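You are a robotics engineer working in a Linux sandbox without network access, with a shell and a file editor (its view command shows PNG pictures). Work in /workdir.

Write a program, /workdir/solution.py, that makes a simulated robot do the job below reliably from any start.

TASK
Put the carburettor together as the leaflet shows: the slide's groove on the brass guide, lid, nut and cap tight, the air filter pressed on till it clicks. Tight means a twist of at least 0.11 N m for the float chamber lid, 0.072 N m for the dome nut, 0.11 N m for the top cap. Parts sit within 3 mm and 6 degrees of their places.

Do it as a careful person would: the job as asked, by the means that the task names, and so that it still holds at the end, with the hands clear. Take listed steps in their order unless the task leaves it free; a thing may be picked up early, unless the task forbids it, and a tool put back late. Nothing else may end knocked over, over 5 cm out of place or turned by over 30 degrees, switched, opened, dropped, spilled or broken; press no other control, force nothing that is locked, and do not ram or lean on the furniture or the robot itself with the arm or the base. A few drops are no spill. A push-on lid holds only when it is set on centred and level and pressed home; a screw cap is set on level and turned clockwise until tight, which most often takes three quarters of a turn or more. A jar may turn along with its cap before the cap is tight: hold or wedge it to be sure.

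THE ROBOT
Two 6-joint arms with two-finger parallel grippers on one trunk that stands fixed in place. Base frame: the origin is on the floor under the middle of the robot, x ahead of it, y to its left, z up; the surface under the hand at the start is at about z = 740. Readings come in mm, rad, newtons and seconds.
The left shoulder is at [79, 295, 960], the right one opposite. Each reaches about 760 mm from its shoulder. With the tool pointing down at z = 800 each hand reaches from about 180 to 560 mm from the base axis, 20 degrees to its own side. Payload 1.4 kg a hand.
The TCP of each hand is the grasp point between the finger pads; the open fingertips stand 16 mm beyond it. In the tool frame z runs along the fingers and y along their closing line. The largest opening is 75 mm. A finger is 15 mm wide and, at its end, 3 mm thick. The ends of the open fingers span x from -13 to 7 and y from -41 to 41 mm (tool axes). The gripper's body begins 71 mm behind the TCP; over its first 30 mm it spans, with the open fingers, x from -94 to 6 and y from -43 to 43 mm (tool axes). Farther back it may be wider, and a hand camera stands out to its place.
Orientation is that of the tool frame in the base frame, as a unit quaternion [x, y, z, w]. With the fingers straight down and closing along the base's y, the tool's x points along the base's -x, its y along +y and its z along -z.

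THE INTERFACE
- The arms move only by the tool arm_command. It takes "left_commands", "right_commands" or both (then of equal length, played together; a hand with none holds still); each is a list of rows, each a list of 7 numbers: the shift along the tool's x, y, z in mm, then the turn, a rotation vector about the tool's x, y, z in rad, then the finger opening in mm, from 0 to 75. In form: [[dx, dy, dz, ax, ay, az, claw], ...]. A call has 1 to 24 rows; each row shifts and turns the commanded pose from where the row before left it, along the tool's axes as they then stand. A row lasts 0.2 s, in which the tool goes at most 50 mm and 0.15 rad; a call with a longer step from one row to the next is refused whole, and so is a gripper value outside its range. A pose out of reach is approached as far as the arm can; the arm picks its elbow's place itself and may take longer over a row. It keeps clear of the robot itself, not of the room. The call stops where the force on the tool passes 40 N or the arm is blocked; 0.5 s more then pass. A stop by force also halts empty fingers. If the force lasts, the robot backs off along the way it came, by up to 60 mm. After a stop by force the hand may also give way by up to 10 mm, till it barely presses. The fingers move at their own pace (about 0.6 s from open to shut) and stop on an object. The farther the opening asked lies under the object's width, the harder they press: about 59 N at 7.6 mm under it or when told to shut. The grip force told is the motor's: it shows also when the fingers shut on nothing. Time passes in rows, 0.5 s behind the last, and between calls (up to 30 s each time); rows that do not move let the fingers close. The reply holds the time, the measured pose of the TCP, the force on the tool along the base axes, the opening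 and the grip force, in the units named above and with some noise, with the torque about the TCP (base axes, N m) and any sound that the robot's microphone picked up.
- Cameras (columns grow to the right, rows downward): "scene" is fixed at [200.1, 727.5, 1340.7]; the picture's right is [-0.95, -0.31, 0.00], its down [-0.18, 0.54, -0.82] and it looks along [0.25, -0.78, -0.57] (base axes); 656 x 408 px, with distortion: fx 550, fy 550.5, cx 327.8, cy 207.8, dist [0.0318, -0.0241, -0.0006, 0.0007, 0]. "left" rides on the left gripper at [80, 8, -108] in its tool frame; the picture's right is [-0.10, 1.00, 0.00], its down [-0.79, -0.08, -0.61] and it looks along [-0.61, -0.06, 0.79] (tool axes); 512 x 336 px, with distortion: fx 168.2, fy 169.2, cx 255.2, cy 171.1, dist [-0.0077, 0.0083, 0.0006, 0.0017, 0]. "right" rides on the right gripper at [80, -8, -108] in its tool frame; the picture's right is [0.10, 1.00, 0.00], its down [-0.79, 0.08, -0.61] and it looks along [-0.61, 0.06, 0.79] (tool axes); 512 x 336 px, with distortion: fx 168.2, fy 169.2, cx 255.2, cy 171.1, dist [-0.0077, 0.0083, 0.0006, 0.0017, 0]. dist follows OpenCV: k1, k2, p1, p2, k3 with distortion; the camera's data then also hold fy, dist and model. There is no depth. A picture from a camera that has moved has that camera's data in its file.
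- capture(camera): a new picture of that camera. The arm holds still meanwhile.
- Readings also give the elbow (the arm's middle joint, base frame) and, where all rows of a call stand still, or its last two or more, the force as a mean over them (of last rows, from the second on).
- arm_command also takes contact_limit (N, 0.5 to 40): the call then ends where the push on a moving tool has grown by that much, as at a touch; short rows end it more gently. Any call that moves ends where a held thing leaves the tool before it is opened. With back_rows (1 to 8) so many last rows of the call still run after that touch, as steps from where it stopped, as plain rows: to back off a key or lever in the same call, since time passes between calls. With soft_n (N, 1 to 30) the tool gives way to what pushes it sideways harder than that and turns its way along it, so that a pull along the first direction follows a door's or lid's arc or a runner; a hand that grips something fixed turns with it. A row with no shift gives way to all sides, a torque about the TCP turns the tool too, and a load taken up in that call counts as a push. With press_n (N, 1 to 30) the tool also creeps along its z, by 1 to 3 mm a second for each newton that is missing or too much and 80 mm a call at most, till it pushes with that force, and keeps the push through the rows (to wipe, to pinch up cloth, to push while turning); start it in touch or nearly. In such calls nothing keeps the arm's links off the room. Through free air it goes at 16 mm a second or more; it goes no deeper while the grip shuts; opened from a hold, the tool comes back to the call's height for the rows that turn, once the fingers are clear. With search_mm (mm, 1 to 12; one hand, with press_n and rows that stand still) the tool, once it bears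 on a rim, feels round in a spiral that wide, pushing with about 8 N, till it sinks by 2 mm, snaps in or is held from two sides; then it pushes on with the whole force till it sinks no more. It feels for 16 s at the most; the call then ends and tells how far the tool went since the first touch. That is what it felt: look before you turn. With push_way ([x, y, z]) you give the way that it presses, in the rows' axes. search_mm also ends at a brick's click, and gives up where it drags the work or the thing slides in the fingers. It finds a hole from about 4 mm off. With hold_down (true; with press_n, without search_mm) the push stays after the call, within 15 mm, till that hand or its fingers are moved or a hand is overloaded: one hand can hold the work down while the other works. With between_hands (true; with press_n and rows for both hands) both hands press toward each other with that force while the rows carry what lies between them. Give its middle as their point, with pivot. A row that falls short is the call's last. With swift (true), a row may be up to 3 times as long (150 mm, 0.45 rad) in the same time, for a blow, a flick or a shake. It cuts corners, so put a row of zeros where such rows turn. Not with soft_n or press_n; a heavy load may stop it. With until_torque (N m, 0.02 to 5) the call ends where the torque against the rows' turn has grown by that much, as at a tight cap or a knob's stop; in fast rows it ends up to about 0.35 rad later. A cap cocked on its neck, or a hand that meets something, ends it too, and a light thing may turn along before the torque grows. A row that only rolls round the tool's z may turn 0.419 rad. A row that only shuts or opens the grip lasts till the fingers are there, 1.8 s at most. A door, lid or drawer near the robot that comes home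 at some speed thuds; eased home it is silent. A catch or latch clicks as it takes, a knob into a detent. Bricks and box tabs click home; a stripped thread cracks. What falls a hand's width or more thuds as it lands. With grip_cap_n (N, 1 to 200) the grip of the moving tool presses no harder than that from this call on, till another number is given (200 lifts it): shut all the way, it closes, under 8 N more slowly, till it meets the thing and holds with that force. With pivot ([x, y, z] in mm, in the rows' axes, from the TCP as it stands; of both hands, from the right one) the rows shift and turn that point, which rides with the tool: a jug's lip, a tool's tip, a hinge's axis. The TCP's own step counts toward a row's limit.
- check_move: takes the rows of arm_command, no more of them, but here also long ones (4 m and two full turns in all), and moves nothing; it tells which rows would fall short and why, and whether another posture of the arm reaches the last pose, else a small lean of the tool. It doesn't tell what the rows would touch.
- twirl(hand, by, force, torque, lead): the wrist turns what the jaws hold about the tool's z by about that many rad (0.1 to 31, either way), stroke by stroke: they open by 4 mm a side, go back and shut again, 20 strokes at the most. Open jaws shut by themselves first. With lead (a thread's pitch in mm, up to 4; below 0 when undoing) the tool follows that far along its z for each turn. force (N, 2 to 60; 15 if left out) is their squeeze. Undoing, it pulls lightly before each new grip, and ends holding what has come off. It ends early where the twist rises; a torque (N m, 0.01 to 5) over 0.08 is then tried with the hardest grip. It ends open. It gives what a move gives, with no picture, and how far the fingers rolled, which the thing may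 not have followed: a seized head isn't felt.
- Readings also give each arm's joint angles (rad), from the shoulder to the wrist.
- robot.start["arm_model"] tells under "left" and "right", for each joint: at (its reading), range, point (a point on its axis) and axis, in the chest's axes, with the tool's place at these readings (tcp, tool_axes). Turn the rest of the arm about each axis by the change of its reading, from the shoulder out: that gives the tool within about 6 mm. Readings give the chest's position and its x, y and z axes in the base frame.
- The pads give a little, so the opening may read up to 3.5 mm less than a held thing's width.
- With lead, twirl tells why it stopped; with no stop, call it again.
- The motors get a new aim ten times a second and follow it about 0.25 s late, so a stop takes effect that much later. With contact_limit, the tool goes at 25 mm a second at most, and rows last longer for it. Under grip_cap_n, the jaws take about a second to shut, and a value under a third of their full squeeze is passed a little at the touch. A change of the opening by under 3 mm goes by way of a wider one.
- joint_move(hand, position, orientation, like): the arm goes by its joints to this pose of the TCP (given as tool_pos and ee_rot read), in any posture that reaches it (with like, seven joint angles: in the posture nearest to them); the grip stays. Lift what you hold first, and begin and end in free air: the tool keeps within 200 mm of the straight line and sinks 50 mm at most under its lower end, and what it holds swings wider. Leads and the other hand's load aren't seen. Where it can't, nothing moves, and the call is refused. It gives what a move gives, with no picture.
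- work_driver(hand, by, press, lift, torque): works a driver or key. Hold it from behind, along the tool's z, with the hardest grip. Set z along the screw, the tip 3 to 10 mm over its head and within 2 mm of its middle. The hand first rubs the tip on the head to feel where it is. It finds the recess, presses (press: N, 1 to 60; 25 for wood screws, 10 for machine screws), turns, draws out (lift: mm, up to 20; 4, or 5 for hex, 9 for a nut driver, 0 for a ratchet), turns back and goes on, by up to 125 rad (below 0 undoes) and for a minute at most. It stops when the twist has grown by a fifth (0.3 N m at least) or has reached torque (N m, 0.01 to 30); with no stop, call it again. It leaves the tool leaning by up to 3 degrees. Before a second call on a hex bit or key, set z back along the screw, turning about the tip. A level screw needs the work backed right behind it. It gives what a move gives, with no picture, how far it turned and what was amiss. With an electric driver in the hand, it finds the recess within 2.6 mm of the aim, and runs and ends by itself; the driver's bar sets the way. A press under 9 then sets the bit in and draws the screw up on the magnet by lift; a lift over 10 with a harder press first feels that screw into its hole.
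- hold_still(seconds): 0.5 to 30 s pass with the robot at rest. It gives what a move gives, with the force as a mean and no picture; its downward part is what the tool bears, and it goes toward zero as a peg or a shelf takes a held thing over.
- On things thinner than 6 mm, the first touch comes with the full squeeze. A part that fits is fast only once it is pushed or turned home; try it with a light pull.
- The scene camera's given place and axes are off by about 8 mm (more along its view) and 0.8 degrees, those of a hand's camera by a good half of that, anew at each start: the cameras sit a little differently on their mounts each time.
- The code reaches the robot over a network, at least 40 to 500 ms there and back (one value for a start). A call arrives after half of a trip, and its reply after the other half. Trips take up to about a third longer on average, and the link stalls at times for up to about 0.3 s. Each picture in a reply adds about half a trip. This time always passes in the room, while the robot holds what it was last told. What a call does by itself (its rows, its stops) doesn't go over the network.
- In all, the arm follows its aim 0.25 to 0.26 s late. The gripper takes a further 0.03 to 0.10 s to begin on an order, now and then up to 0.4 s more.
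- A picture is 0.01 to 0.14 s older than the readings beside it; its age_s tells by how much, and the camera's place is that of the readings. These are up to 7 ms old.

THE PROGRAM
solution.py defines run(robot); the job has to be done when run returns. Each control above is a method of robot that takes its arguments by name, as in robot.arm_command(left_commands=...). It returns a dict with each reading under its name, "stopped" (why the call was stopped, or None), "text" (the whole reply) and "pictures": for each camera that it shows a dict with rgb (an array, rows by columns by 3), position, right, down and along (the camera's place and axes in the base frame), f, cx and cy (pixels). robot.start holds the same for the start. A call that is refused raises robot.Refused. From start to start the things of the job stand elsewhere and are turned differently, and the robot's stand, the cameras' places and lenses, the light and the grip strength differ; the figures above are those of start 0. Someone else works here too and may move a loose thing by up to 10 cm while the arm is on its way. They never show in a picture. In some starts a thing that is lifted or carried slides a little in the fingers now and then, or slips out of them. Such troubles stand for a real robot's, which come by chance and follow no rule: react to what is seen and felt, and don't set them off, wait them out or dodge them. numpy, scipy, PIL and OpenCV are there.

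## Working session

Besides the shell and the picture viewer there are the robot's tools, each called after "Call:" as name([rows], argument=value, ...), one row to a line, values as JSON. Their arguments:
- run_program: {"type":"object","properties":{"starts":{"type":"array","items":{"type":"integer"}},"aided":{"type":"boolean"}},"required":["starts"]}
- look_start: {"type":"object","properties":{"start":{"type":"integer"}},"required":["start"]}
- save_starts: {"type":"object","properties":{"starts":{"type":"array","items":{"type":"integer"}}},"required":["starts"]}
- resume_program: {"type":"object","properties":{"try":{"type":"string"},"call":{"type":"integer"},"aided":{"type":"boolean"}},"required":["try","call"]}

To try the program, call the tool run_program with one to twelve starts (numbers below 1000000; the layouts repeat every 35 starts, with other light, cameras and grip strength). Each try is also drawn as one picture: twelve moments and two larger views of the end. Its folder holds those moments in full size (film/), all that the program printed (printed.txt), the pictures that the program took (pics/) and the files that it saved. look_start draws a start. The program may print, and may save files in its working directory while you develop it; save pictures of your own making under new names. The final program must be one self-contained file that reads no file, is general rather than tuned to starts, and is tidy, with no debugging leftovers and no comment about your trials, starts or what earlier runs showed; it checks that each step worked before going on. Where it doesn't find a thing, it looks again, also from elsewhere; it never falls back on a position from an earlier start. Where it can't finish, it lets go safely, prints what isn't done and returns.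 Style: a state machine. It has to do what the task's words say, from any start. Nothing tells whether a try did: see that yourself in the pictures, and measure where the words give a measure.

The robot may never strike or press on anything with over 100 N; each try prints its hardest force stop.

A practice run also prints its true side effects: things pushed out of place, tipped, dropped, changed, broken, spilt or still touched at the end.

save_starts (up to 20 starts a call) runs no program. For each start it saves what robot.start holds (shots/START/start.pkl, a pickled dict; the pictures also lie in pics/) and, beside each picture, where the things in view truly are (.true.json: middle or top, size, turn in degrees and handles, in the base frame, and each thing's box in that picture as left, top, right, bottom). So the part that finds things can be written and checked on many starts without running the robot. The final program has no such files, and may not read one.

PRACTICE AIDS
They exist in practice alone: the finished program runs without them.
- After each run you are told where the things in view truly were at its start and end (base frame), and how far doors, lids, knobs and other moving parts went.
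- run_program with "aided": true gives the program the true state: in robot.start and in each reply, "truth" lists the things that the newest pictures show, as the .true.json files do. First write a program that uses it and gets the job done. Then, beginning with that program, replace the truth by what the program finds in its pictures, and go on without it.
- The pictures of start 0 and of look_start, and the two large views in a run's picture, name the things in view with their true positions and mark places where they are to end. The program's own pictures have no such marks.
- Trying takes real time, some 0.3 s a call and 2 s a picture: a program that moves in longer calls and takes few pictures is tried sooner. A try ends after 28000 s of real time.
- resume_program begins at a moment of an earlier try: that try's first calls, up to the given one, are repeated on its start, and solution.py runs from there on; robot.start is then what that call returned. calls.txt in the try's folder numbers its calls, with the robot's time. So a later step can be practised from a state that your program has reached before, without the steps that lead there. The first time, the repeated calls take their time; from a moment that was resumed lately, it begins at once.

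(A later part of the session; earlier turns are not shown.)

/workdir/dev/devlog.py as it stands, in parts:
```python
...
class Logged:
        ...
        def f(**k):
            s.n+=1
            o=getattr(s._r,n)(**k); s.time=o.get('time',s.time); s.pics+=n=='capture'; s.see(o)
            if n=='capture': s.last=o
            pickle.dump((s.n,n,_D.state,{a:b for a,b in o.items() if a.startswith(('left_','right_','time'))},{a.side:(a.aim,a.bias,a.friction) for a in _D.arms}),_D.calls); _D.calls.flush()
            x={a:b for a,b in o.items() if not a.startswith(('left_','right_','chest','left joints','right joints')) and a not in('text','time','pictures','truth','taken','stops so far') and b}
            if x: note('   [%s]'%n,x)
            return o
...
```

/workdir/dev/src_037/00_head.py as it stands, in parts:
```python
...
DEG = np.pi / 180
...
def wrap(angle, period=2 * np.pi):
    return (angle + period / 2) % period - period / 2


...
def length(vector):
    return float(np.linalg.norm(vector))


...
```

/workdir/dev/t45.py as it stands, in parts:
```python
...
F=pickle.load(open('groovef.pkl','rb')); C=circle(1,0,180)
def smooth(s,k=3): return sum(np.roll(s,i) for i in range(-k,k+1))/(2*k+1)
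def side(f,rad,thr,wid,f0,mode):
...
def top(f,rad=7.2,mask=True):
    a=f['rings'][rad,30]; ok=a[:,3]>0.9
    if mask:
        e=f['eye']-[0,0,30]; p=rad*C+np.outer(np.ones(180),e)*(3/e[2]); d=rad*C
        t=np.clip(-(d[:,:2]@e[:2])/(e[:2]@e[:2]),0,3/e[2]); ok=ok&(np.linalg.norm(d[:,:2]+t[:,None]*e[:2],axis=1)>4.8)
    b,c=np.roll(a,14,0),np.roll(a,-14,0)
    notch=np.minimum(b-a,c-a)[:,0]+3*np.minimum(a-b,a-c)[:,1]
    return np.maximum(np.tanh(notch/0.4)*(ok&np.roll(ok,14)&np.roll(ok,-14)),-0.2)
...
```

```bash
cd /workdir/dev; cat src/50_bench.py; cat t45.py
```

```text
# ---------------------------------------------------------------- what the robot knows of the bench

class Plan:
    """A plan view of the bench in cells; rows run along x and columns along y."""

    CORNER, CELL, SHAPE = np.array([40, -520]), 2, (420, 520)

    @classmethod
    def cells(cls, points):
        cells = np.clip(((points[..., :2] - cls.CORNER) / cls.CELL + 0.5).astype(int), 0, np.array(cls.SHAPE) - 1)
        return cells[..., 0], cells[..., 1]

    @classmethod
    def inside(cls, mask):
        """How far each cell lies inside a mask, in mm."""
        return cls.CELL * cv2.distanceTransform(np.uint8(mask), cv2.DIST_L2, 5)

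    @classmethod
    def patches(cls, mask, least):
        """The outlines of those patches of a mask that cover more than least mm2."""
        mask = cv2.morphologyEx(np.uint8(mask), cv2.MORPH_OPEN, disc(3))
        outlines = cv2.findContours(mask, cv2.RETR_EXTERNAL, cv2.CHAIN_APPROX_SIMPLE)[0]
        return [outline for outline in outlines if cv2.contourArea(outline) * cls.CELL ** 2 > least]

    @classmethod
    def filled(cls, outline):
        return cv2.fillPoly(np.zeros(cls.SHAPE, np.uint8), [outline], 1) > 0


def map_ground(views):
    """The mat's mask, and the heights of what is not bench: the leaflet leans back, the rest is low."""
    total, weight = np.zeros(Plan.SHAPE + (4,)), np.full(Plan.SHAPE + (1,), 1e-12)
    for view in views:
        layers = np.dstack([view.red, view.yellow, view.light, view.bench, view.free_of([])]).astype(np.float32)
        flat, depth = view.from_above(layers, Plan.CORNER, Plan.SHAPE, cell=Plan.CELL)
        worth = ((flat[..., 4] > 0.99) & (depth < 600))[..., None] / depth[..., None] ** 2
        total, weight = total + flat[..., :4] * worth, weight + worth
    red, yellow, light, bench = np.moveaxis(total / weight, 2, 0)
    patches = Plan.patches((bench > 0.6) & (red - yellow > 0.035), 20000)
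    if not patches:
        raise Trouble("the mat is not in sight")
    mat = Plan.filled(cv2.convexHull(max(patches, key=cv2.contourArea)))
    other = cv2.morphologyEx(np.uint8((bench < 0.5) & ~mat), cv2.MORPH_OPEN, disc(14))
    other[:np.flatnonzero(mat.any(1))[0] + 15] = 0
    heights = np.clip(1.5 * Plan.inside(other) - 20, 0, 55)
    white = (np.hypot(red, yellow) < 0.15) & (light > np.median(light[mat]) + 0.45)
    off_mat = Plan.inside(~mat)
    for outline in Plan.patches(cv2.morphologyEx(np.uint8(white), cv2.MORPH_CLOSE, disc(10)) & other, 10000):
        leaflet = Plan.filled(outline)
        heights = np.maximum(heights, leaflet * np.minimum(1.9 * (off_mat - off_mat[leaflet].min() + 4), 270))
    return mat, np.float32(TABLE + heights)


class Relief:
    """How high things stand, widened by three margins."""

    MARGINS = TIGHT, FAIR, WIDE = 4, 8, 16

    def __init__(self, ground, things):
        self.heights = ground.copy()
        for shape, place in things:
            points = place(shape.skin)
            np.maximum.at(self.heights, Plan.cells(points), points[:, 2])
        self.widened = {margin: cv2.dilate(self.heights, disc(margin // Plan.CELL)) for margin in self.MARGINS}

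    def gap(self, points, margin):
        """How far a set of points, or each of many sets, stays above everything."""
        return (points[..., 2] - self.widened[margin][Plan.cells(points)]).min(-1)

    def hover(self, points):
        """By how much points must rise before they may swing about."""
        return 12 - self.gap(points, self.WIDE)


@dataclass
class Load:
    """A part in a hand; hold is its pose in the tool frame."""
    part: Part
    arm: Arm
    hold: Pose
    unsure: bool = False        # whether it has slid in the fingers or has been lying

    @property
    def pose(self):
        return self.arm.pose @ self.hold


def hold_of(part, tool, place):
    """A standing part's pose in a hand that has shut on it: the pads centre it and set it square."""
    if not part.keyed:
        place = Pose(place.p, about_z(heading(tool.R[:, 1]) - np.pi / 2))
    hold = tool.inverse() @ place
    axis = hold.R[:, 2]
    return Pose(hold.p * [1, 0, 1], turn(np.cross(axis, unit(axis * [1, 0, 1]))) @ hold.R)


SEEN, CLEAR, SURE = 0.22, 0.35, 0.5     # shares of a part's edges that show: at least, clearly and beyond doubt
FOUND = 0.1                 # how sure a search has to be
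SLID = 1.6                  # mm by which a held part must have moved to count as slid


def gap_between(arm, q, other, other_q):
    (centres, radii), (other_centres, other_radii) = arm.bulk(q), other.bulk(other_q)
    return (np.linalg.norm(centres[:, None] - other_centres, axis=2) - radii[:, None] - other_radii).min()


class Bench:
    """The arms, the map and the places of the parts; moves the arms without touching anything."""

    def __init__(self, robot):
        self.link = Link(robot)
        self.arms = [Arm(self.link, side) for side in ("left", "right")]
        self.map = BenchMap()
        self.mat = None
        self.ground = np.full(Plan.SHAPE, TABLE, np.float32)
        self.places = {}                # of the parts that stand on the bench
        self.fitted = {}                # the poses of those on the body, in its frame
        self.assembly = BODY.shape
        self.load = None
        self.stand_margin = 20.0        # the least gap between a hand and the robot's stand
        self.groove = np.zeros(180)     # what speaks for each turn of the slide's groove

    def other(self, arm):
        return self.arms[arm is self.arms[0]]

    def shape(self, part):
        return self.assembly if part is BODY else part.shape

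    def handle(self, part):
        """The width and the height at which a part is gripped."""
        if part is BODY and CAP in self.fitted:
            return CAP.width, CAP.seat.p[2] + CAP.grip
        return part.width, part.grip

    def assembled(self, but=None):
        return Shape(BODY.shape.solids + [solid.moved(pose) for part, pose in self.fitted.items()
                                          if part is not but for solid in part.shape.solids])

    def put_on(self, part, pose):
        self.fitted[part] = pose
        self.assembly = self.assembled()

    def take_off(self, part):
        del self.fitted[part]
        self.assembly = self.assembled()

    def things(self, *but):
        return [(self.shape(part), place) for part, place in self.places.items() if part not in but]

    def screens(self, but=None):
        """What may hide a part from a camera."""
        held = [(self.shape(self.load.part), self.load.pose)] if self.load and self.load.part is not but else []
        return self.things(but) + held

    def relief(self, *but):
        return Relief(self.ground, self.things(*but))

    # -- looking

    def capture(self, arm):
        return View(self.link.call("capture", camera=arm.side)["pictures"][arm.side], arm)

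    def look(self, arm):
        """Takes a picture and corrects the arm's pose by the map."""
        view = self.capture(arm)
        if self.map.locate(view, (8, 4)):
            arm.drift = view.pose @ arm.model_camera(view.q).inverse()
            self.map.add(view)
        else: note('   not located') #dev
        keep(self, view) #dev
        return view

    def with_groove(self, view, pose):
        """The slide's pose, turned to where this view and the earlier ones show its groove."""
        self.groove = self.groove + groove_scores(view, pose, self.screens(but=SLIDE))
        angle = groove_turn(self.groove)[0]
        self.groove = np.roll(self.groove, -round(angle / (2 * DEG)))
        note('   groove %.0f conf %.2f' % (angle / DEG, groove_turn(self.groove)[1])) #dev
        return pose @ Pose(R=about_z(angle))

    def search(self, views, part, centres):
        """Looks for a part among the centres, first on the mat.

        Returns the part or its twin, whichever is there, its place and the share of its edges that fit."""
        cells, best = Plan.cells(centres), (part, None, 0.0)
        on_mat = Plan.inside(~self.mat)[cells] < 10
        beside = ~on_mat & (self.ground[cells] < TABLE + 5) & (centres[:, 0] > STAND_FRONT + 20)
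        for among, margin in ((on_mat, 0.05), (beside, 0.15)):
            for kind in sorted(filter(None, (part, part.twin)), key=lambda kind: bool(kind.righted)):
                place, share, sure = find(views, kind, self.shape(kind), centres[among], self.screens(but=part))
                note('   search', kind.name, place and place.p[:2], '%.2f %.2f' % (share, sure)) #dev
                if sure > FOUND and share > max(SEEN, best[2] + margin):
                    best = (kind, place, share)
                if best[2] > SURE:
                    return best
            if best[2] > CLEAR:
                break
        return best

    def search_all(self, views, last):
        """Finds the parts that are not on the body; the last one put on it may have fallen off."""
        centres = np.array([(x, y, TABLE) for x in range(140, 760, 4) for y in range(-360, 360, 4)], float)
        self.places.clear()
        for part in [part for part in BY_LOOKS if part not in self.fitted] + [last] * (last in self.fitted):
            part, place, share = self.search(views, part, centres)
            if last in self.fitted and last in (part, part.twin):
                if share < CLEAR + 0.05:
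                    break
                self.take_off(last)
            if place and part is SLIDE:
                self.groove[:] = 0
                for view in nearest_views(views, place.p + 30 * UP, 8):
                    place = self.with_groove(view, place)
            if place:
                self.places[part] = place

    def sight(self, view, part):
        """Finds a standing part at or near its place; returns whether that has changed much."""
        known = self.places[part]
        place, share = settle([view], part, self.shape(part), known, 4, self.screens(but=part))
        note('   sight', part.name, known.step_to(place)[[0, 1, 5]] / [1, 1, LEVER * DEG], '%.2f' % share, versus(part, place)) #dev
        if share < CLEAR:
            if self.trace(view, part, share + 0.1):
                place, share = self.places.get(part), CLEAR
            if not place:
                return True
        if share < SEEN:
            del self.places[part]
            raise Trouble(f"the {part.name} is not where it was")
        self.places[part] = self.with_groove(view, place) if part is SLIDE else place
        step = known.step_to(self.places[part])
        return length(step[:3]) > 8 or (part.keyed and abs(step[5]) > 8 * DEG * LEVER)

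    def trace(self, view, part, least):
        """Looks round a part's place for it; returns whether it shows by more than a least share."""
        kind, place, share = self.search([view], part, self.places[part].p + level_shifts(130, 3))
        if share > least:
            del self.places[part]
            self.places[kind] = place
            self.groove *= kind is not SLIDE
        return share > least

    def watch(self, view, but):
        """Follows the things near the hand that have been moved; returns whether there are any."""
        moved = False
        for part, known in list(self.places.items()):
            shape, screens = self.shape(part), self.screens(but=part)
            if part is not but and length((known.p - view.tool.p)[:2]) < 170:
                in_sight = len(seen_edges(view, shape, known, screens)[0])
                if in_sight > 0.7 * len(shape.edges(known.inverse()(view.pose.p))[0]):
                    share = settle([view], part, shape, known, 4, screens)[1]
                    if share < SEEN and self.trace(view, part, CLEAR + 0.05):
                        note('   WATCH moved', part.name, share) #dev
                        moved = moved or part not in self.places or length(self.places[part].p - known.p) > 8
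        return moved

    def sight_turned(self, view, centre, most):
        """Finds the body after it may have turned about a centre by up to an angle; returns by how much it has."""
        known, screens, best = self.places[BODY], self.screens(but=BODY), (-np.inf, None)
        for place in turned_by(known, np.sign(most) * np.arange(-8 * DEG, abs(most) + 12 * DEG, 8 * DEG), centre):
            others = shifted_by(place, level_shifts(7, 1.4))
            totals = edge_totals([view], self.assembly, place, others, screens)
            best = max(best, (totals.max(), others[totals.argmax()]), key=lambda option: option[0])
        self.places[BODY] = best[1]
        self.sight(view, BODY)
        return wrap(self.places[BODY].yaw - known.yaw)

    def sight_load(self, view):
        """Finds the held part between the fingers; returns whether it has slid there."""
        load, shape = self.load, self.shape(self.load.part)
        known = view.tool @ load.hold
        across = unit(np.cross(view.tool.R[:, 1], known([0, 0, shape.height / 2]) - view.pose.p))
        axes = np.c_[across, view.tool.R[:, 1], np.cross(across, view.tool.R[:, 1])]
        shifts = np.arange(-7, 7.1, 0.5)
        poses = shifted_by(known, np.outer(shifts, across))
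        totals = edge_totals([view], shape, known, poses)
        pose, share = refine([view], shape, poses[totals.argmax()], (3, 0.3, 0, 0, 0, 0), axes=axes)
        slid = (abs((pose.p - known.p) @ across) > SLID and share > SEEN
                and totals.max() > 1.3 * totals[np.abs(shifts) <= 1].max())
        if not slid:
            pose, share = refine([view], shape, known, (0.1, 0.3, 0, 0, 0, 0), axes=axes, reaches=(1, 1))
        if load.part.lopsided:
            pose, share = refine([view], shape, pose, (0.5, 0.3, 0, 0, 0, 20))
        note('   load', load.part.name, known.step_to(pose)[:3] @ axes, '%.2f' % share, versus(load.part, pose), 'SLID' * bool(slid)) #dev
        load.hold, load.unsure = view.tool.inverse() @ pose, load.unsure or slid
        return slid

    def sight_facing(self, view):
        """Finds the held filter behind the body from the other hand, which looks along the tube."""
        known, screens = self.load.pose, [(self.assembly, self.places[BODY])]
        pose = best_of([view], FILTER.shape, known, shifted_by(known, level_shifts(6, 0.6) @ known.R.T), screens)
        pose, share = refine([view], FILTER.shape, pose, (3, 3, 0, 0, 0, 0), axes=pose.R, screens=screens)
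        note('   facing', known.step_to(pose)[:3], '%.2f' % share, versus(FILTER, pose)) #dev
        if share > SEEN and length(pose.p - known.p) > 1:
            self.load.hold = self.load.arm.pose.inverse() @ pose

    def sight_fitted(self, view, part, pose):
        """How far a part near a pose on the body stands proud of its seat, and the share of its edges that show."""
        body = self.places[BODY]
        pose, screens = body @ pose, [(self.assembled(but=part), body)]
        shifts = np.outer(np.arange(-4, 10.1, 0.5), pose.R[:, 2])
        pose = best_of([view], part.shape, pose, shifted_by(pose, shifts), screens)
        pose, share = refine([view], part.shape, pose, (0, 0, 5, 0, 0, 0), axes=pose.R, screens=screens)
        return (body @ part.seat).inverse()(pose.p)[2], share

    def sight_spout(self, view):
        """By how much the union is turned off its seat, or None if its spout does not show."""
        body = self.places[BODY]
        seat, others = body @ UNION.seat, self.assembled(but=UNION)
        angles, green = np.arange(-180, 180) * DEG, np.tanh(np.maximum(-view.red - 0.12, 0) / 0.15)
        points = turned_by(seat, angles)([(x, y, 6.5) for x in (-13, -16, -19, -22) for y in (-2, 0, 2)]).reshape(-1, 3)
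        seen = view.shows(points) & ~others.hides(body.inverse()(points), body.inverse()(view.pose.p))
        scores = (view.sample(green, view.project(points)) * seen).reshape(len(angles), -1).sum(1)
        if scores.max() < 2.5:
            return None
        place, screens = seat @ Pose(R=about_z(angles[scores.argmax()])), [(others, body)]
        place = best_of([view], UNION.shape, place, turned_by(place, np.arange(-8, 9) * DEG), screens)
        return wrap(refine([view], UNION.shape, place, (0, 0, 0, 0, 0, 200), screens=screens)[0].yaw - seat.yaw)

    # -- moving

    def skin(self, arm, claw):
        """The hand and its load in the tool frame."""
        if self.load and self.load.arm is arm:
            return np.vstack([hand_skin(arm.opening), self.load.hold(self.shape(self.load.part).skin[::3])])
        return hand_skin(max(arm.opening, claw or 0))

    def rise(self, arm, least=0.0, relief=None):
        """Lifts the hand straight up till it may swing about, or as far as the arm reaches."""
        pose = arm.pose
        heights = np.arange(max(least, (relief or self.relief()).hover(pose(self.skin(arm, None)))), 3, -3.0)
        heights = [height for height in heights if arm.room(arm.postures(pose.raised(height))) > 0.03]
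        if heights:
            arm.glide(pose.raised(heights[0]), 7)

    def travel(self, arm, goal, claw=None, relief=None):
        """Swings the arm to a pose of the tool, arching over whatever is in the way."""
        arm.drift = Pose()
        relief, skin, other = relief or self.relief(), self.skin(arm, claw), self.other(arm)
        other_q, start, end = other.q, arm.q, arm.solve(goal)

        def free(path):
            """Whether the path keeps its distances; where an end is nearer than that, it gets no nearer."""
            poses = [arm.pose_at(q) for q in path]
            over = np.array([relief.gap(pose(skin), Relief.FAIR) for pose in poses])
            away = [np.array([length((pose.p - poses[i].p)[:2]) for pose in poses]) for i in (0, -1)]
            least = np.minimum(*[over[i] - 1 + np.maximum(away[i] - 15, 0) for i in (0, -1)])
            others = [(arm.stand_gap(np.array(path), 75), self.stand_margin + 12),
                      (np.array([gap_between(arm, q, other, other_q) for q in path]), 10)]
            return (over >= np.minimum(least, 6)).all() and all(
                gaps.min() >= min(gaps[0] - 2, gaps[-1] - 2, wanted) for gaps, wanted in others)

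        middle = arm.solve(Pose([360, 0.55 * arm.base[1], 880], tool_axes(0)))
        for by_way_of in ([], [middle], [np.r_[middle[:5], start[5]], np.r_[middle[:5], end[5]]]):
            for lift in (0, 0.03, 0.06, 0.1, 0.15, 0.22, 0.3):
                stops = [start] + [arm.lifted(q, lift) for q in [start, *by_way_of, end]] + [end]
                if free([start] + along(stops, 0.025)):
                    return arm.follow(along(stops, 0.09), claw)
        raise Trouble(f"the {arm.side} arm finds no free way")

    def park(self, arm, relief=None):
        goal = Pose([270, np.sign(arm.base[1]) * 300, 980], tool_axes(0))
        if length(arm.pose.step_to(goal)) > 40:
            self.rise(arm, relief=relief)
            self.travel(arm, goal, relief=relief)


def along(stops, pace):
    """Joint angles along a broken line, about pace apart, closer at its ends."""
    marks = np.r_[0, np.cumsum(np.abs(np.diff(stops, axis=0)).sum(1) + 1e-6)]
    share = np.linspace(0, 1, int(marks[-1] / pace) + 4)[1:]
    share = 0.6 * share + 0.4 * share * share * (3 - 2 * share)
    return list(np.stack([np.interp(share * marks[-1], marks, joint) for joint in np.transpose(stops)], 1))


from off import *
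F=pickle.load(open('groovef.pkl','rb')); C=circle(1,0,180)
def smooth(s,k=3): return sum(np.roll(s,i) for i in range(-k,k+1))/(2*k+1)
def side(f,rad,thr,wid,f0,mode):
    facing=C@unit(f['eye']*[1,1,0]); w=np.clip(2.5*(facing-f0),0,1); out=0; hs=(8,12,16,20,24)
    for h in hs:
        a=f['rings'][rad,h]; ok=(a[:,3]>0.9); m=ok&(facing>0.3)
        if m.sum()<20: continue
        L=a[:,0]
        if mode==0: bar=np.percentile(L[m],60)-L
        else: bar=np.minimum(np.roll(L,mode),np.roll(L,-mode))-L
        out=out+np.tanh((bar-thr)/wid)*ok*w/len(hs)
    return out+np.zeros(180)
def top(f,rad=7.2,mask=True):
    a=f['rings'][rad,30]; ok=a[:,3]>0.9
    if mask:
        e=f['eye']-[0,0,30]; p=rad*C+np.outer(np.ones(180),e)*(3/e[2]); d=rad*C
        t=np.clip(-(d[:,:2]@e[:2])/(e[:2]@e[:2]),0,3/e[2]); ok=ok&(np.linalg.norm(d[:,:2]+t[:,None]*e[:2],axis=1)>4.8)
    b,c=np.roll(a,14,0),np.roll(a,-14,0)
    notch=np.minimum(b-a,c-a)[:,0]+3*np.minimum(a-b,a-c)[:,1]
    return np.maximum(np.tanh(notch/0.4)*(ok&np.roll(ok,14)&np.roll(ok,-14)),-0.2)
def judge(name,fn):
    S=np.array([smooth(fn(f)) for f in F]); az=np.array([abs(heading(f['eye']))/DEG for f in F]); near=np.array([f['state']!='SURVEY' for f in F])
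    good=np.c_[S[:,:4],S[:,-3:]].max(1); other=S[:,15:-15].max(1); out=name
    for lo,hi in ((0,25),(25,50),(50,90),(90,181)):
        m=(az>=lo)&(az<hi)&near; out+=' | %.2f/%.2f %3.0f%%'%(good[m].mean(),other[m].mean(),100*(good[m]>other[m]).mean())
    out+=' o99 %.2f'%np.percentile(other[near],99); cs=[]
    for run in sorted({f['run'] for f in F}):
        idx=sorted([i for i,f in enumerate(F) if f['run']==run and f['state']=='SURVEY' and f['n']<40],key=lambda i:length(F[i]['eye']))[:8]
        if idx: s=sum(S[i]*min((200/length(F[i]['eye']))**2,1.3) for i in idx); cs.append(max(s[:4].max(),s[-3:].max())-s[15:-15].max())
    print(out,'survey',np.sort(cs)[:4],'med %.1f'%np.median(cs))
if __name__=='__main__':
    judge('old      ',lambda f:f['old']/(200/length(f['eye']))**2)
    judge('top raw  ',lambda f:top(f,mask=False)); judge('top mask ',top); judge('top 6.5  ',lambda f:top(f,6.5)); judge('top 7.8  ',lambda f:top(f,7.8))
    for rad in (7.0,7.8,8.5):
        for mode in (0,14): judge('side %.1f %2d'%(rad,mode),lambda f:side(f,rad,0.2,0.25,0.35,mode))
```

```bash
cd /workdir/dev; cat > t46.py <<'EOF'
from t45 import *
def both(f,wt): return (side(f,8.5,0.2,0.25,0.35,14)+wt*top(f,7.8))*min((200/length(f['eye']))**2,1.3)
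for wt in (0,0.15,0.3,0.5):
    S=np.array([smooth(both(f,wt)) for f in F]); out=[]
    for run in sorted({f['run'] for f in F}):
        idx=sorted([i for i,f in enumerate(F) if f['run']==run and f['state']=='SURVEY' and f['n']<40],key=lambda i:length(F[i]['eye']))[:8]
        if idx:
            s=sum(S[i] for i in idx); b=s.argmax(); out.append((round(wrap(b*2*DEG)/DEG),round(s[b],2),round(s[b]-np.roll(s,-b)[15:-15].max(),2)))
    print(wt,len(out),sorted(out,key=lambda o:o[2])[:14])
    # random small subsets
    rng=np.random.default_rng(0); res=[]
    runs=sorted({f['run'] for f in F})
    for k in range(4000):
        run=runs[rng.integers(len(runs))]; idx=[i for i,f in enumerate(F) if f['run']==run]
        idx=rng.choice(idx,min(len(idx),rng.integers(1,6)),replace=False); s=sum(S[i] for i in idx); b=s.argmax()
        res.append((abs(wrap(b*2*DEG))/DEG,s[b],s[b]-np.roll(s,-b)[15:-15].max()))
    res=np.array(res)
    for thr in (0.3,0.4,0.5,0.7,1.0):
        m=res[:,2]>thr; print('   thr',thr,'share %.2f wrong>12: %.3f err95 %.0f'%(m.mean(),(res[m,0]>12).mean(),np.percentile(res[m,0],95)),end=';')
    print()
EOF
python t46.py; cat src/60_plan.py
```

```text
0 30 [(0, np.float64(0.0), np.float64(0.0)), (0, np.float64(0.0), np.float64(0.0)), (0, np.float64(0.0), np.float64(0.0)), (4, np.float64(0.0), np.float64(0.0)), (0, np.float64(0.0), np.float64(0.0)), (0, np.float64(0.0), np.float64(0.0)), (0, np.float64(0.0), np.float64(0.0)), (0, np.float64(0.0), np.float64(0.0)), (0, np.float64(0.0), np.float64(0.0)), (-94, np.float64(0.0), np.float64(0.0)), (0, np.float64(0.0), np.float64(0.0)), (0, np.float64(0.0), np.float64(0.0)), (0, np.float64(0.0), np.float64(0.03)), (-6, np.float64(0.12), np.float64(0.12))]
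   thr 0.3 share 0.38 wrong>12: 0.010 err95 8;   thr 0.4 share 0.35 wrong>12: 0.011 err95 8;   thr 0.5 share 0.32 wrong>12: 0.008 err95 8;   thr 0.7 share 0.25 wrong>12: 0.006 err95 6;   thr 1.0 share 0.17 wrong>12: 0.001 err95 6;
0.15 30 [(0, np.float64(0.0), np.float64(0.0)), (0, np.float64(0.0), np.float64(0.0)), (8, np.float64(0.04), np.float64(0.05)), (0, np.float64(0.1), np.float64(0.1)), (-2, np.float64(0.13), np.float64(0.15)), (0, np.float64(0.21), np.float64(0.18)), (4, np.float64(0.17), np.float64(0.2)), (-4, np.float64(0.2), np.float64(0.22)), (-4, np.float64(0.27), np.float64(0.27)), (0, np.float64(0.37), np.float64(0.37)), (6, np.float64(0.33), np.float64(0.38)), (-2, np.float64(0.39), np.float64(0.38)), (-2, np.float64(0.37), np.float64(0.44)), (2, np.float64(0.49), np.float64(0.46))]
   thr 0.3 share 0.54 wrong>12: 0.005 err95 6;   thr 0.4 share 0.46 wrong>12: 0.004 err95 6;   thr 0.5 share 0.40 wrong>12: 0.004 err95 6;   thr 0.7 share 0.32 wrong>12: 0.003 err95 6;   thr 1.0 share 0.23 wrong>12: 0.000 err95 6;
0.3 30 [(0, np.float64(0.0), np.float64(0.0)), (0, np.float64(0.0), np.float64(0.0)), (8, np.float64(0.08), np.float64(0.1)), (0, np.float64(0.2), np.float64(0.2)), (-2, np.float64(0.26), np.float64(0.3)), (0, np.float64(0.41), np.float64(0.36)), (4, np.float64(0.34), np.float64(0.41)), (-2, np.float64(0.42), np.float64(0.43)), (-4, np.float64(0.4), np.float64(0.44)), (2, np.float64(0.58), np.float64(0.52)), (-2, np.float64(0.61), np.float64(0.6)), (4, np.float64(0.53), np.float64(0.61)), (0, np.float64(0.61), np.float64(0.61)), (-2, np.float64(0.74), np.float64(0.85))]
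   thr 0.3 share 0.69 wrong>12: 0.003 err95 6;   thr 0.4 share 0.62 wrong>12: 0.002 err95 6;   thr 0.5 share 0.56 wrong>12: 0.001 err95 6;   thr 0.7 share 0.44 wrong>12: 0.001 err95 6;   thr 1.0 share 0.31 wrong>12: 0.000 err95 6;
0.5 30 [(0, np.float64(0.0), np.float64(0.0)), (0, np.float64(0.0), np.float64(0.0)), (8, np.float64(0.13), np.float64(0.17)), (0, np.float64(0.34), np.float64(0.34)), (-2, np.float64(0.43), np.float64(0.5)), (2, np.float64(0.7), np.float64(0.59)), (0, np.float64(0.68), np.float64(0.6)), (-2, np.float64(0.64), np.float64(0.66)), (4, np.float64(0.56), np.float64(0.68)), (-4, np.float64(0.67), np.float64(0.74)), (-2, np.float64(0.91), np.float64(0.88)), (0, np.float64(0.93), np.float64(0.92)), (4, np.float64(0.79), np.float64(0.93)), (-2, np.float64(1.24), np.float64(1.39))]
   thr 0.3 share 0.79 wrong>12: 0.006 err95 8;   thr 0.4 share 0.72 wrong>12: 0.002 err95 6;   thr 0.5 share 0.68 wrong>12: 0.001 err95 6;   thr 0.7 share 0.57 wrong>12: 0.000 err95 6;   thr 1.0 share 0.44 wrong>12: 0.000 err95 6;
# ---------------------------------------------------------------- planning

PAD = np.array([0, 0, 10.0])                 # where the pads bear, in the tool frame
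YAWS = np.arange(24) * 15 * DEG
LEANS = np.array([0, 20, -20, 35, 50]) * DEG     # leaning reaches farther; the filter is held at the last
LEAN_COSTS = np.array([0, 0.4, 0.7, 0.9, 1.6])
SPOUT_COSTS = np.tile([0, 0.5] + [np.inf] * 9 + [0.5], 2)     # by yaw: the fingers keep off the union's spout
LYING_COSTS = np.tile([0] + [np.inf] * 11, 2)                 # and they take a toppled part across its axis
SPARE = 24.0                                 # how much wider than a part the fingers come down
STROKE_SPARE = 14.0                          # how much wider they go back between two strokes
OWN_SIDE = 215.0                             # how far a hand may cross the middle: the other arm is parked there
PUSH_GAP = 20.0                              # between the filter's seat and the place from which it is aimed

# The body's footprint as discs (x, y, radius), and the hand that holds it by the engine end of its tube.
FOOTPRINT = np.array([(0, 0, 25), (CHAMBER, 0, 22), (0, 22, 18), (0, -22, 18)])
BRACE = Pose([0, 23.7, 28], tool_axes(-90 * DEG, 40 * DEG)) @ Pose(-PAD)
BRACE_OPENING, BRACE_RUN = 42.0, 55.0


def grasps(height, lean):
    """Poses of the tool for each of YAWS, in the frame of a part that is gripped at a height."""
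    R = tool_axes(YAWS, lean)
    return Pose(UP * max(height, 2 + 6 * np.cos(lean) + 7 * abs(np.sin(lean))) - R @ PAD, R)


PUSH_GRASP = grasps(FILTER.grip, LEANS[-1])[0]


@dataclass
class Station:
    """A pose of a tool, and the height over it from which the arm may swing away."""
    arm: Arm
    pose: Pose
    hover: float


@dataclass
class Stroke:
    """Where a hand starts to turn a part, in the frame of that part's seat, and how far it can go."""
    arm: Arm
    grasp: Pose
    span: float
    hover: float


@dataclass
class Errand:
    """A part, where it is gripped, and the place on the mat that it goes to (None: onto the body)."""
    part: Part
    grasp: Station
    spot: Pose = None


class Planner:
    """Chooses arms, grasps and spots for one part. Costs are tables by arm, lean and yaw.

    without: a thing that is thought away; reserved: points over which the mat is to stay free."""

    def __init__(self, bench, part, without=None, reserved=np.zeros((0, 3))):
        self.bench, self.part, self.reserved = bench, part, reserved
        self.relief, self.bare = bench.relief(part, without), Relief(bench.ground, [])
        self.width, self.grip = bench.handle(part)
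        self.grasps = [grasps(self.grip, lean) for lean in LEANS]
        self.yaw_costs = SPOUT_COSTS if part is UNION else LYING_COSTS if part.righted else 0

    def space(self, *but):
        """How far each cell of the mat lies from its edge and from the things on it."""
        free = (self.bench.relief(*but).widened[Relief.TIGHT] < TABLE + 1) & self.bench.mat
        free[Plan.cells(self.reserved)] = False
        return Plan.inside(free)

    def rate(self, arm, tools, opening, carried=None, least_hover=None):
        """The cost of each pose of the tool and the hover that it needs; carried is the load's skin there."""
        costs, hovers = arm.effort(tools), np.zeros(len(tools.p))
        live = np.flatnonzero(np.isfinite(costs))
        points = tools[live](hand_skin(opening))
        tight, fair, wide = (self.relief.gap(points, margin) < 0 for margin in Relief.MARGINS)
        astray = (points[..., 1] * np.sign(arm.base[1])).min(1) < -OWN_SIDE
        off_stand = arm.stand_gap(arm.postures(tools[live]), opening) - self.bench.stand_margin
        costs[live] += np.where(tight | astray | (off_stand < 0), np.inf,
                                0.8 * fair + 0.3 * wide + 0.1 * np.maximum(20 - off_stand, 0))
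        if least_hover is not None:
            hovers[live] = np.maximum(self.relief.hover(points), max(least_hover, self.relief.hover(carried)))
            costs = costs + arm.effort(tools.raised(hovers)) / 2
        return costs, hovers

    def standings(self, arm, place, holds):
        """Rates holding the part at a place on the bench."""
        skin = place(self.bench.shape(self.part).skin)
        return self.rate(arm, place @ holds, min(self.width + SPARE, 75), skin, 45)

    def spans(self, arm, body, holds):
        """The cost of starting a clockwise stroke at each yaw, and the stroke's greatest length."""
        costs = self.rate(arm, body @ self.part.seat @ holds, self.width + STROKE_SPARE)[0]
        stretch = np.cumsum([np.roll(costs, back) for back in range(9)], 0)
        steps = np.maximum(np.isfinite(stretch).sum(0) - 1, 0)
        mean = stretch[steps, np.arange(len(costs))] / (steps + 1)
        return np.where(steps >= 3, mean + 0.15 * (8 - steps), np.inf), steps * YAWS[1]

    def fittings(self, arm, body, holds):
        """Rates holding the part as deep in the body as the hand takes it."""
        part = self.part
        foot = body @ part.at_height(part.mouth - part.depth)
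        costs, hovers = self.rate(arm, foot @ holds, self.width + STROKE_SPARE, foot(part.shape.skin), part.depth + 25)
        return costs + (self.spans(arm, body, holds)[0] if part.thread else 0), hovers

    def table(self, rating, *arguments):
        """Costs and hovers of a rating for both arms and all grasps."""
        rated = np.array([[rating(arm, *arguments, holds) for holds in self.grasps] for arm in self.bench.arms])
        return rated[:, :, 0] + LEAN_COSTS[:, None] + self.yaw_costs, rated[:, :, 1]

    def fit_costs(self, body):
        """What fitting costs with each grasp; a toppled part needs one that leaves room to swing it up."""
        costs = np.full((2, len(LEANS), len(YAWS)), np.inf)
        if self.part.righted:
            costs[:, LEANS.argmin(), 0] = costs[:, LEANS.argmax(), len(YAWS) // 2] = 0
        elif self.part is FILTER:
            costs[:, -1] = [[self.push_cost(arm, body)] for arm in self.bench.arms]
        else:
            leans = 1 if self.part.thread else 2
            costs[:, :leans] = self.table(self.fittings, body)[0][:, :leans]
        return costs

    # -- where the body has to stand

    def push_efforts(self, arm, bodies):
        other, waiting = self.bench.other(arm), bodies @ FILTER.seat @ PUSH_GRASP.raised(PUSH_GAP)
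        return (arm.effort(bodies @ FILTER.seat @ PUSH_GRASP) + arm.effort(waiting.raised(40))
                + other.effort(bodies @ BRACE) + other.effort(bodies @ BRACE @ Pose([0, 0, -BRACE_RUN])))

    def push_cost(self, arm, body):
        """The cost of pushing the filter on with one arm while the other holds the body."""
        other, effort = self.bench.other(arm), self.push_efforts(arm, body)
        if np.isinf(effort):
            return np.inf
        pushing, bracing = body @ FILTER.seat @ PUSH_GRASP, body @ BRACE
        gap = gap_between(arm, arm.postures(pushing), other, other.postures(bracing))
        points = np.vstack([pushing(hand_skin(75)), bracing(hand_skin(BRACE_OPENING))])
        off_stand = min(hand.stand_gap(hand.postures(pose[None]), 75)[0] for hand, pose in
                        ((arm, pushing @ Pose([0, 0, -50])), (other, bracing @ Pose([0, 0, -BRACE_RUN]))))
        clear = self.bare.gap(points, Relief.WIDE) > 0 and off_stand > self.bench.stand_margin + 10
        return effort + 0.02 * max(60 - gap, 0) if clear and gap > 20 else np.inf

    def work_efforts(self, step, bodies):
        """How awkward this step and the next ones are with the body at each of the places."""
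        if step is FILTER:
            return np.min([self.push_efforts(arm, bodies) for arm in self.bench.arms], 0)
        efforts = []
        for arm in self.bench.arms:
            outward = np.arctan2(*(bodies.p - arm.base).T[1::-1])
            tools = [Pose(bodies([[x, 0, 150]])[:, 0], tool_axes(outward)) for x in (0, CHAMBER)]
            if step in (FLOAT, LID):
                tools += [bodies @ LID.seat @ grasps(LID.grip + 40, 0)[yaw] for yaw in (9, 15)]
            efforts.append(sum(arm.effort(tool) for tool in tools))
        return np.min(efforts, 0) + 0.2 * np.minimum(np.max(efforts, 0), 5)

    def room_for(self, step, bodies, space):
        """How far the body stays from other things, also when it turns along at the end of the next thread."""
        screwed = [part for part in STEPS[STEPS.index(step):] if part.thread][:1]
        discs = [FOOTPRINT * [1, 1, 0]]
        for part in screwed:
            discs += [part.seat.p + (discs[0] - part.seat.p) @ about_z(angle * DEG) for angle in (25, 50)]
        return (space[Plan.cells(bodies(np.vstack(discs)))] - np.tile(FOOTPRINT[:, 2], len(discs))).min(-1)

    def workable(self):
        """Whether the part can be fitted with the body where it stands."""
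        body = self.bench.places[BODY]
        if self.part is FILTER:
            return self.fit_costs(body).min() < 4
        roomy = not self.part.thread or self.room_for(self.part, body, self.space(BODY, self.part)) > 0
        return roomy and self.fit_costs(body)[:, 0].min() < 3.5

    # -- errands

    def picks(self):
        place = self.bench.places[self.part]
        costs, hovers = self.table(self.standings, place)
        own = Relief(self.bench.ground, [(self.bench.shape(self.part), place)])
        for lean, holds in enumerate(self.grasps):
            costs[:, lean, own.gap((place @ holds)(hand_skin(self.width + 20)), Relief.TIGHT) < 0] = np.inf
        return costs, hovers

    def chained(self, costs, then):
        """The cost of each grasp with what follows it; a round part may be turned at will in between."""
        return costs + (then if self.part.keyed else then.min(2, keepdims=True))

    def station(self, place, costs, hovers):
        """The cheapest grasp of the part at a place."""
        arm, lean, yaw = best = np.unravel_index(costs.argmin(), costs.shape)
        return Station(self.bench.arms[arm], place @ self.grasps[lean][yaw], hovers[best])

    def errand(self, costs, hovers, spot=None):
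        return Errand(self.part, self.station(self.bench.places[self.part], costs, hovers), spot)

    def free_spots(self):
        """Places on the mat with room for the part, the handiest first."""
        spots = np.array([(x, y, TABLE) for x in range(240, 560, 20) for y in range(-200, 201, 20)], float)
        spots = spots[self.space(self.part)[Plan.cells(spots)] > self.bench.shape(self.part).radius + 14]
        return [Pose(spot) for spot in sorted(spots, key=lambda spot: np.hypot(spot[0] - 370, 0.7 * spot[1]))]

    def part_errand(self, aside=False):
        """Takes the part to the body, or first to a spot from which that can be done, or only aside."""
        picks, hovers = self.picks()
        fits = np.zeros(picks.shape) if aside else self.fit_costs(self.bench.places[BODY])
        direct = self.chained(picks, fits) + (np.inf if aside else 0)
        options = [(direct.min() - 3, direct, None)] if np.isfinite(direct.min()) else []
        for spot in self.free_spots() if direct.min() > 4 and np.isfinite(picks.min()) else []:
            there, best = self.table(self.standings, spot)[0], (np.inf, None, None)
            for steps, yaw in enumerate(YAWS if self.part.keyed else [0.0]):
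                turned = np.roll(there, -steps, 2)
                first = self.chained(picks, turned)
                total = first.min() + self.chained(turned, fits).min()
                best = min(best, (total, first, spot @ Pose(R=about_z(yaw))), key=lambda option: option[0])
            options += [best] if np.isfinite(best[0]) else []
            if len(options) >= 10:
                break
        if not options:
            return None
        _, costs, spot = min(options, key=lambda option: option[0])
        return self.errand(costs, hovers, spot)

    def body_errand(self, step):
        """Takes the body to where a step can be done, or at least nearer to the middle."""
        picks, hovers = self.picks()
        picks[:, -1] += 5
        centres = np.array([(x, y, TABLE) for x in range(290, 500, 10) for y in range(-180, 181, 10)], float)
        bodies = turned_places(centres, YAWS)
        room = self.room_for(step, bodies, self.space(BODY))
        bodies, room = bodies[room > 5], room[room > 5]
        carry = np.min([picks[i, lean, yaw] + arm.effort(bodies @ self.grasps[lean][yaw].raised(45))
                        for i, arm in enumerate(self.bench.arms) for lean, yaw in np.argwhere(np.isfinite(picks[i]))]
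                       + [np.full(len(room), np.inf)], 0)
        off_middle = np.hypot(bodies.p[:, 0] - 390, bodies.p[:, 1]) / 100
        efforts = self.work_efforts(step, bodies)
        ranks = np.minimum(efforts, 20 + 5 * off_middle) + 0.3 * off_middle + carry / 3 + 2 / room
        for index in np.argsort(ranks)[:np.isfinite(ranks).sum()]:
            body = bodies[index]
            if step is FILTER and efforts[index] < 20 and min(self.push_cost(arm, body) for arm in self.bench.arms) > 3.5:
                continue
            costs = self.chained(picks, self.table(self.standings, body)[0])
            if np.isfinite(costs.min()):
                return self.errand(costs, hovers, body)
        return None

    def clearing_errand(self):
        """Takes away a thing that keeps the hands from the part."""
        places = self.bench.places
        for other in sorted(places, key=lambda other: length(places[other].p - places[self.part].p))[1:]:
            costs, hovers = Planner(self.bench, self.part, without=other).picks()
            if np.isfinite(costs.min()):
                hand = self.station(places[self.part], costs, hovers).pose(hand_skin(75))
                planner = Planner(self.bench, other, reserved=hand[hand[:, 2] < TABLE + 110])
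                step = self.part.twin if self.part.righted else self.part
                errand = planner.body_errand(step) if other is BODY else planner.part_errand(aside=True)
                if errand:
                    return errand
        return None

    def next_errand(self):
        """The errand that brings the part nearer to its seat."""
        if self.part.righted or self.workable():
            errand = self.part_errand() or self.clearing_errand()
        else:
            errand = Planner(self.bench, BODY).body_errand(self.part)
        if not errand:
            raise Trouble(f"no arm can bring the {self.part.name} and the body together")
        return errand

    def stroke(self, arm=None):
        """The best way to turn the part on its thread, or the way from where an arm's hand is."""
        body = self.bench.places[BODY]
        costs, hovers = self.table(self.fittings, body)
        index, yaw = np.unravel_index(costs[:, 0].argmin(), costs[:, 0].shape)
        if arm:
            index = self.bench.arms.index(arm)
            yaw = round((arm.pose.yaw + np.pi - body.yaw) / YAWS[1]) % len(YAWS)
        arm = self.bench.arms[index]
        span = self.spans(arm, body, self.grasps[0])[1][yaw]
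        return Stroke(arm, self.grasps[0][yaw], max(span, 2 * YAWS[1]), hovers[index, 0, yaw])

    def regrasp(self):
        """The station for gripping the part where it sits on the body."""
        place = self.bench.places[BODY] @ self.bench.fitted[self.part]
        costs, hovers = self.table(self.standings, place)
        costs[:, 2:] = np.inf
        return self.station(place, costs, hovers) if np.isfinite(costs.min()) else None

    # -- with the part in a hand

    def delivery(self, load, spot=None, any_turn=False):
        """The station that puts a held part on a spot or into the body, or None."""
        holds = turned_by(load.hold.inverse(), YAWS, np.zeros(3))
        if spot is None:
            place = self.bench.places[BODY] @ self.part.at_height(self.part.mouth - self.part.depth)
            costs, hovers = self.fittings(load.arm, self.bench.places[BODY], holds.raised(3))
        else:
            place = spot
            costs, hovers = self.standings(load.arm, spot, holds.raised(6))
            if self.relief.gap(spot.raised(3)(self.bench.shape(self.part).skin), Relief.TIGHT) < 0:
                return None
        best = 0 if self.part.keyed and not any_turn else costs.argmin()
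        return Station(load.arm, place @ holds[best], hovers[best]) if np.isfinite(costs[best]) else None
```

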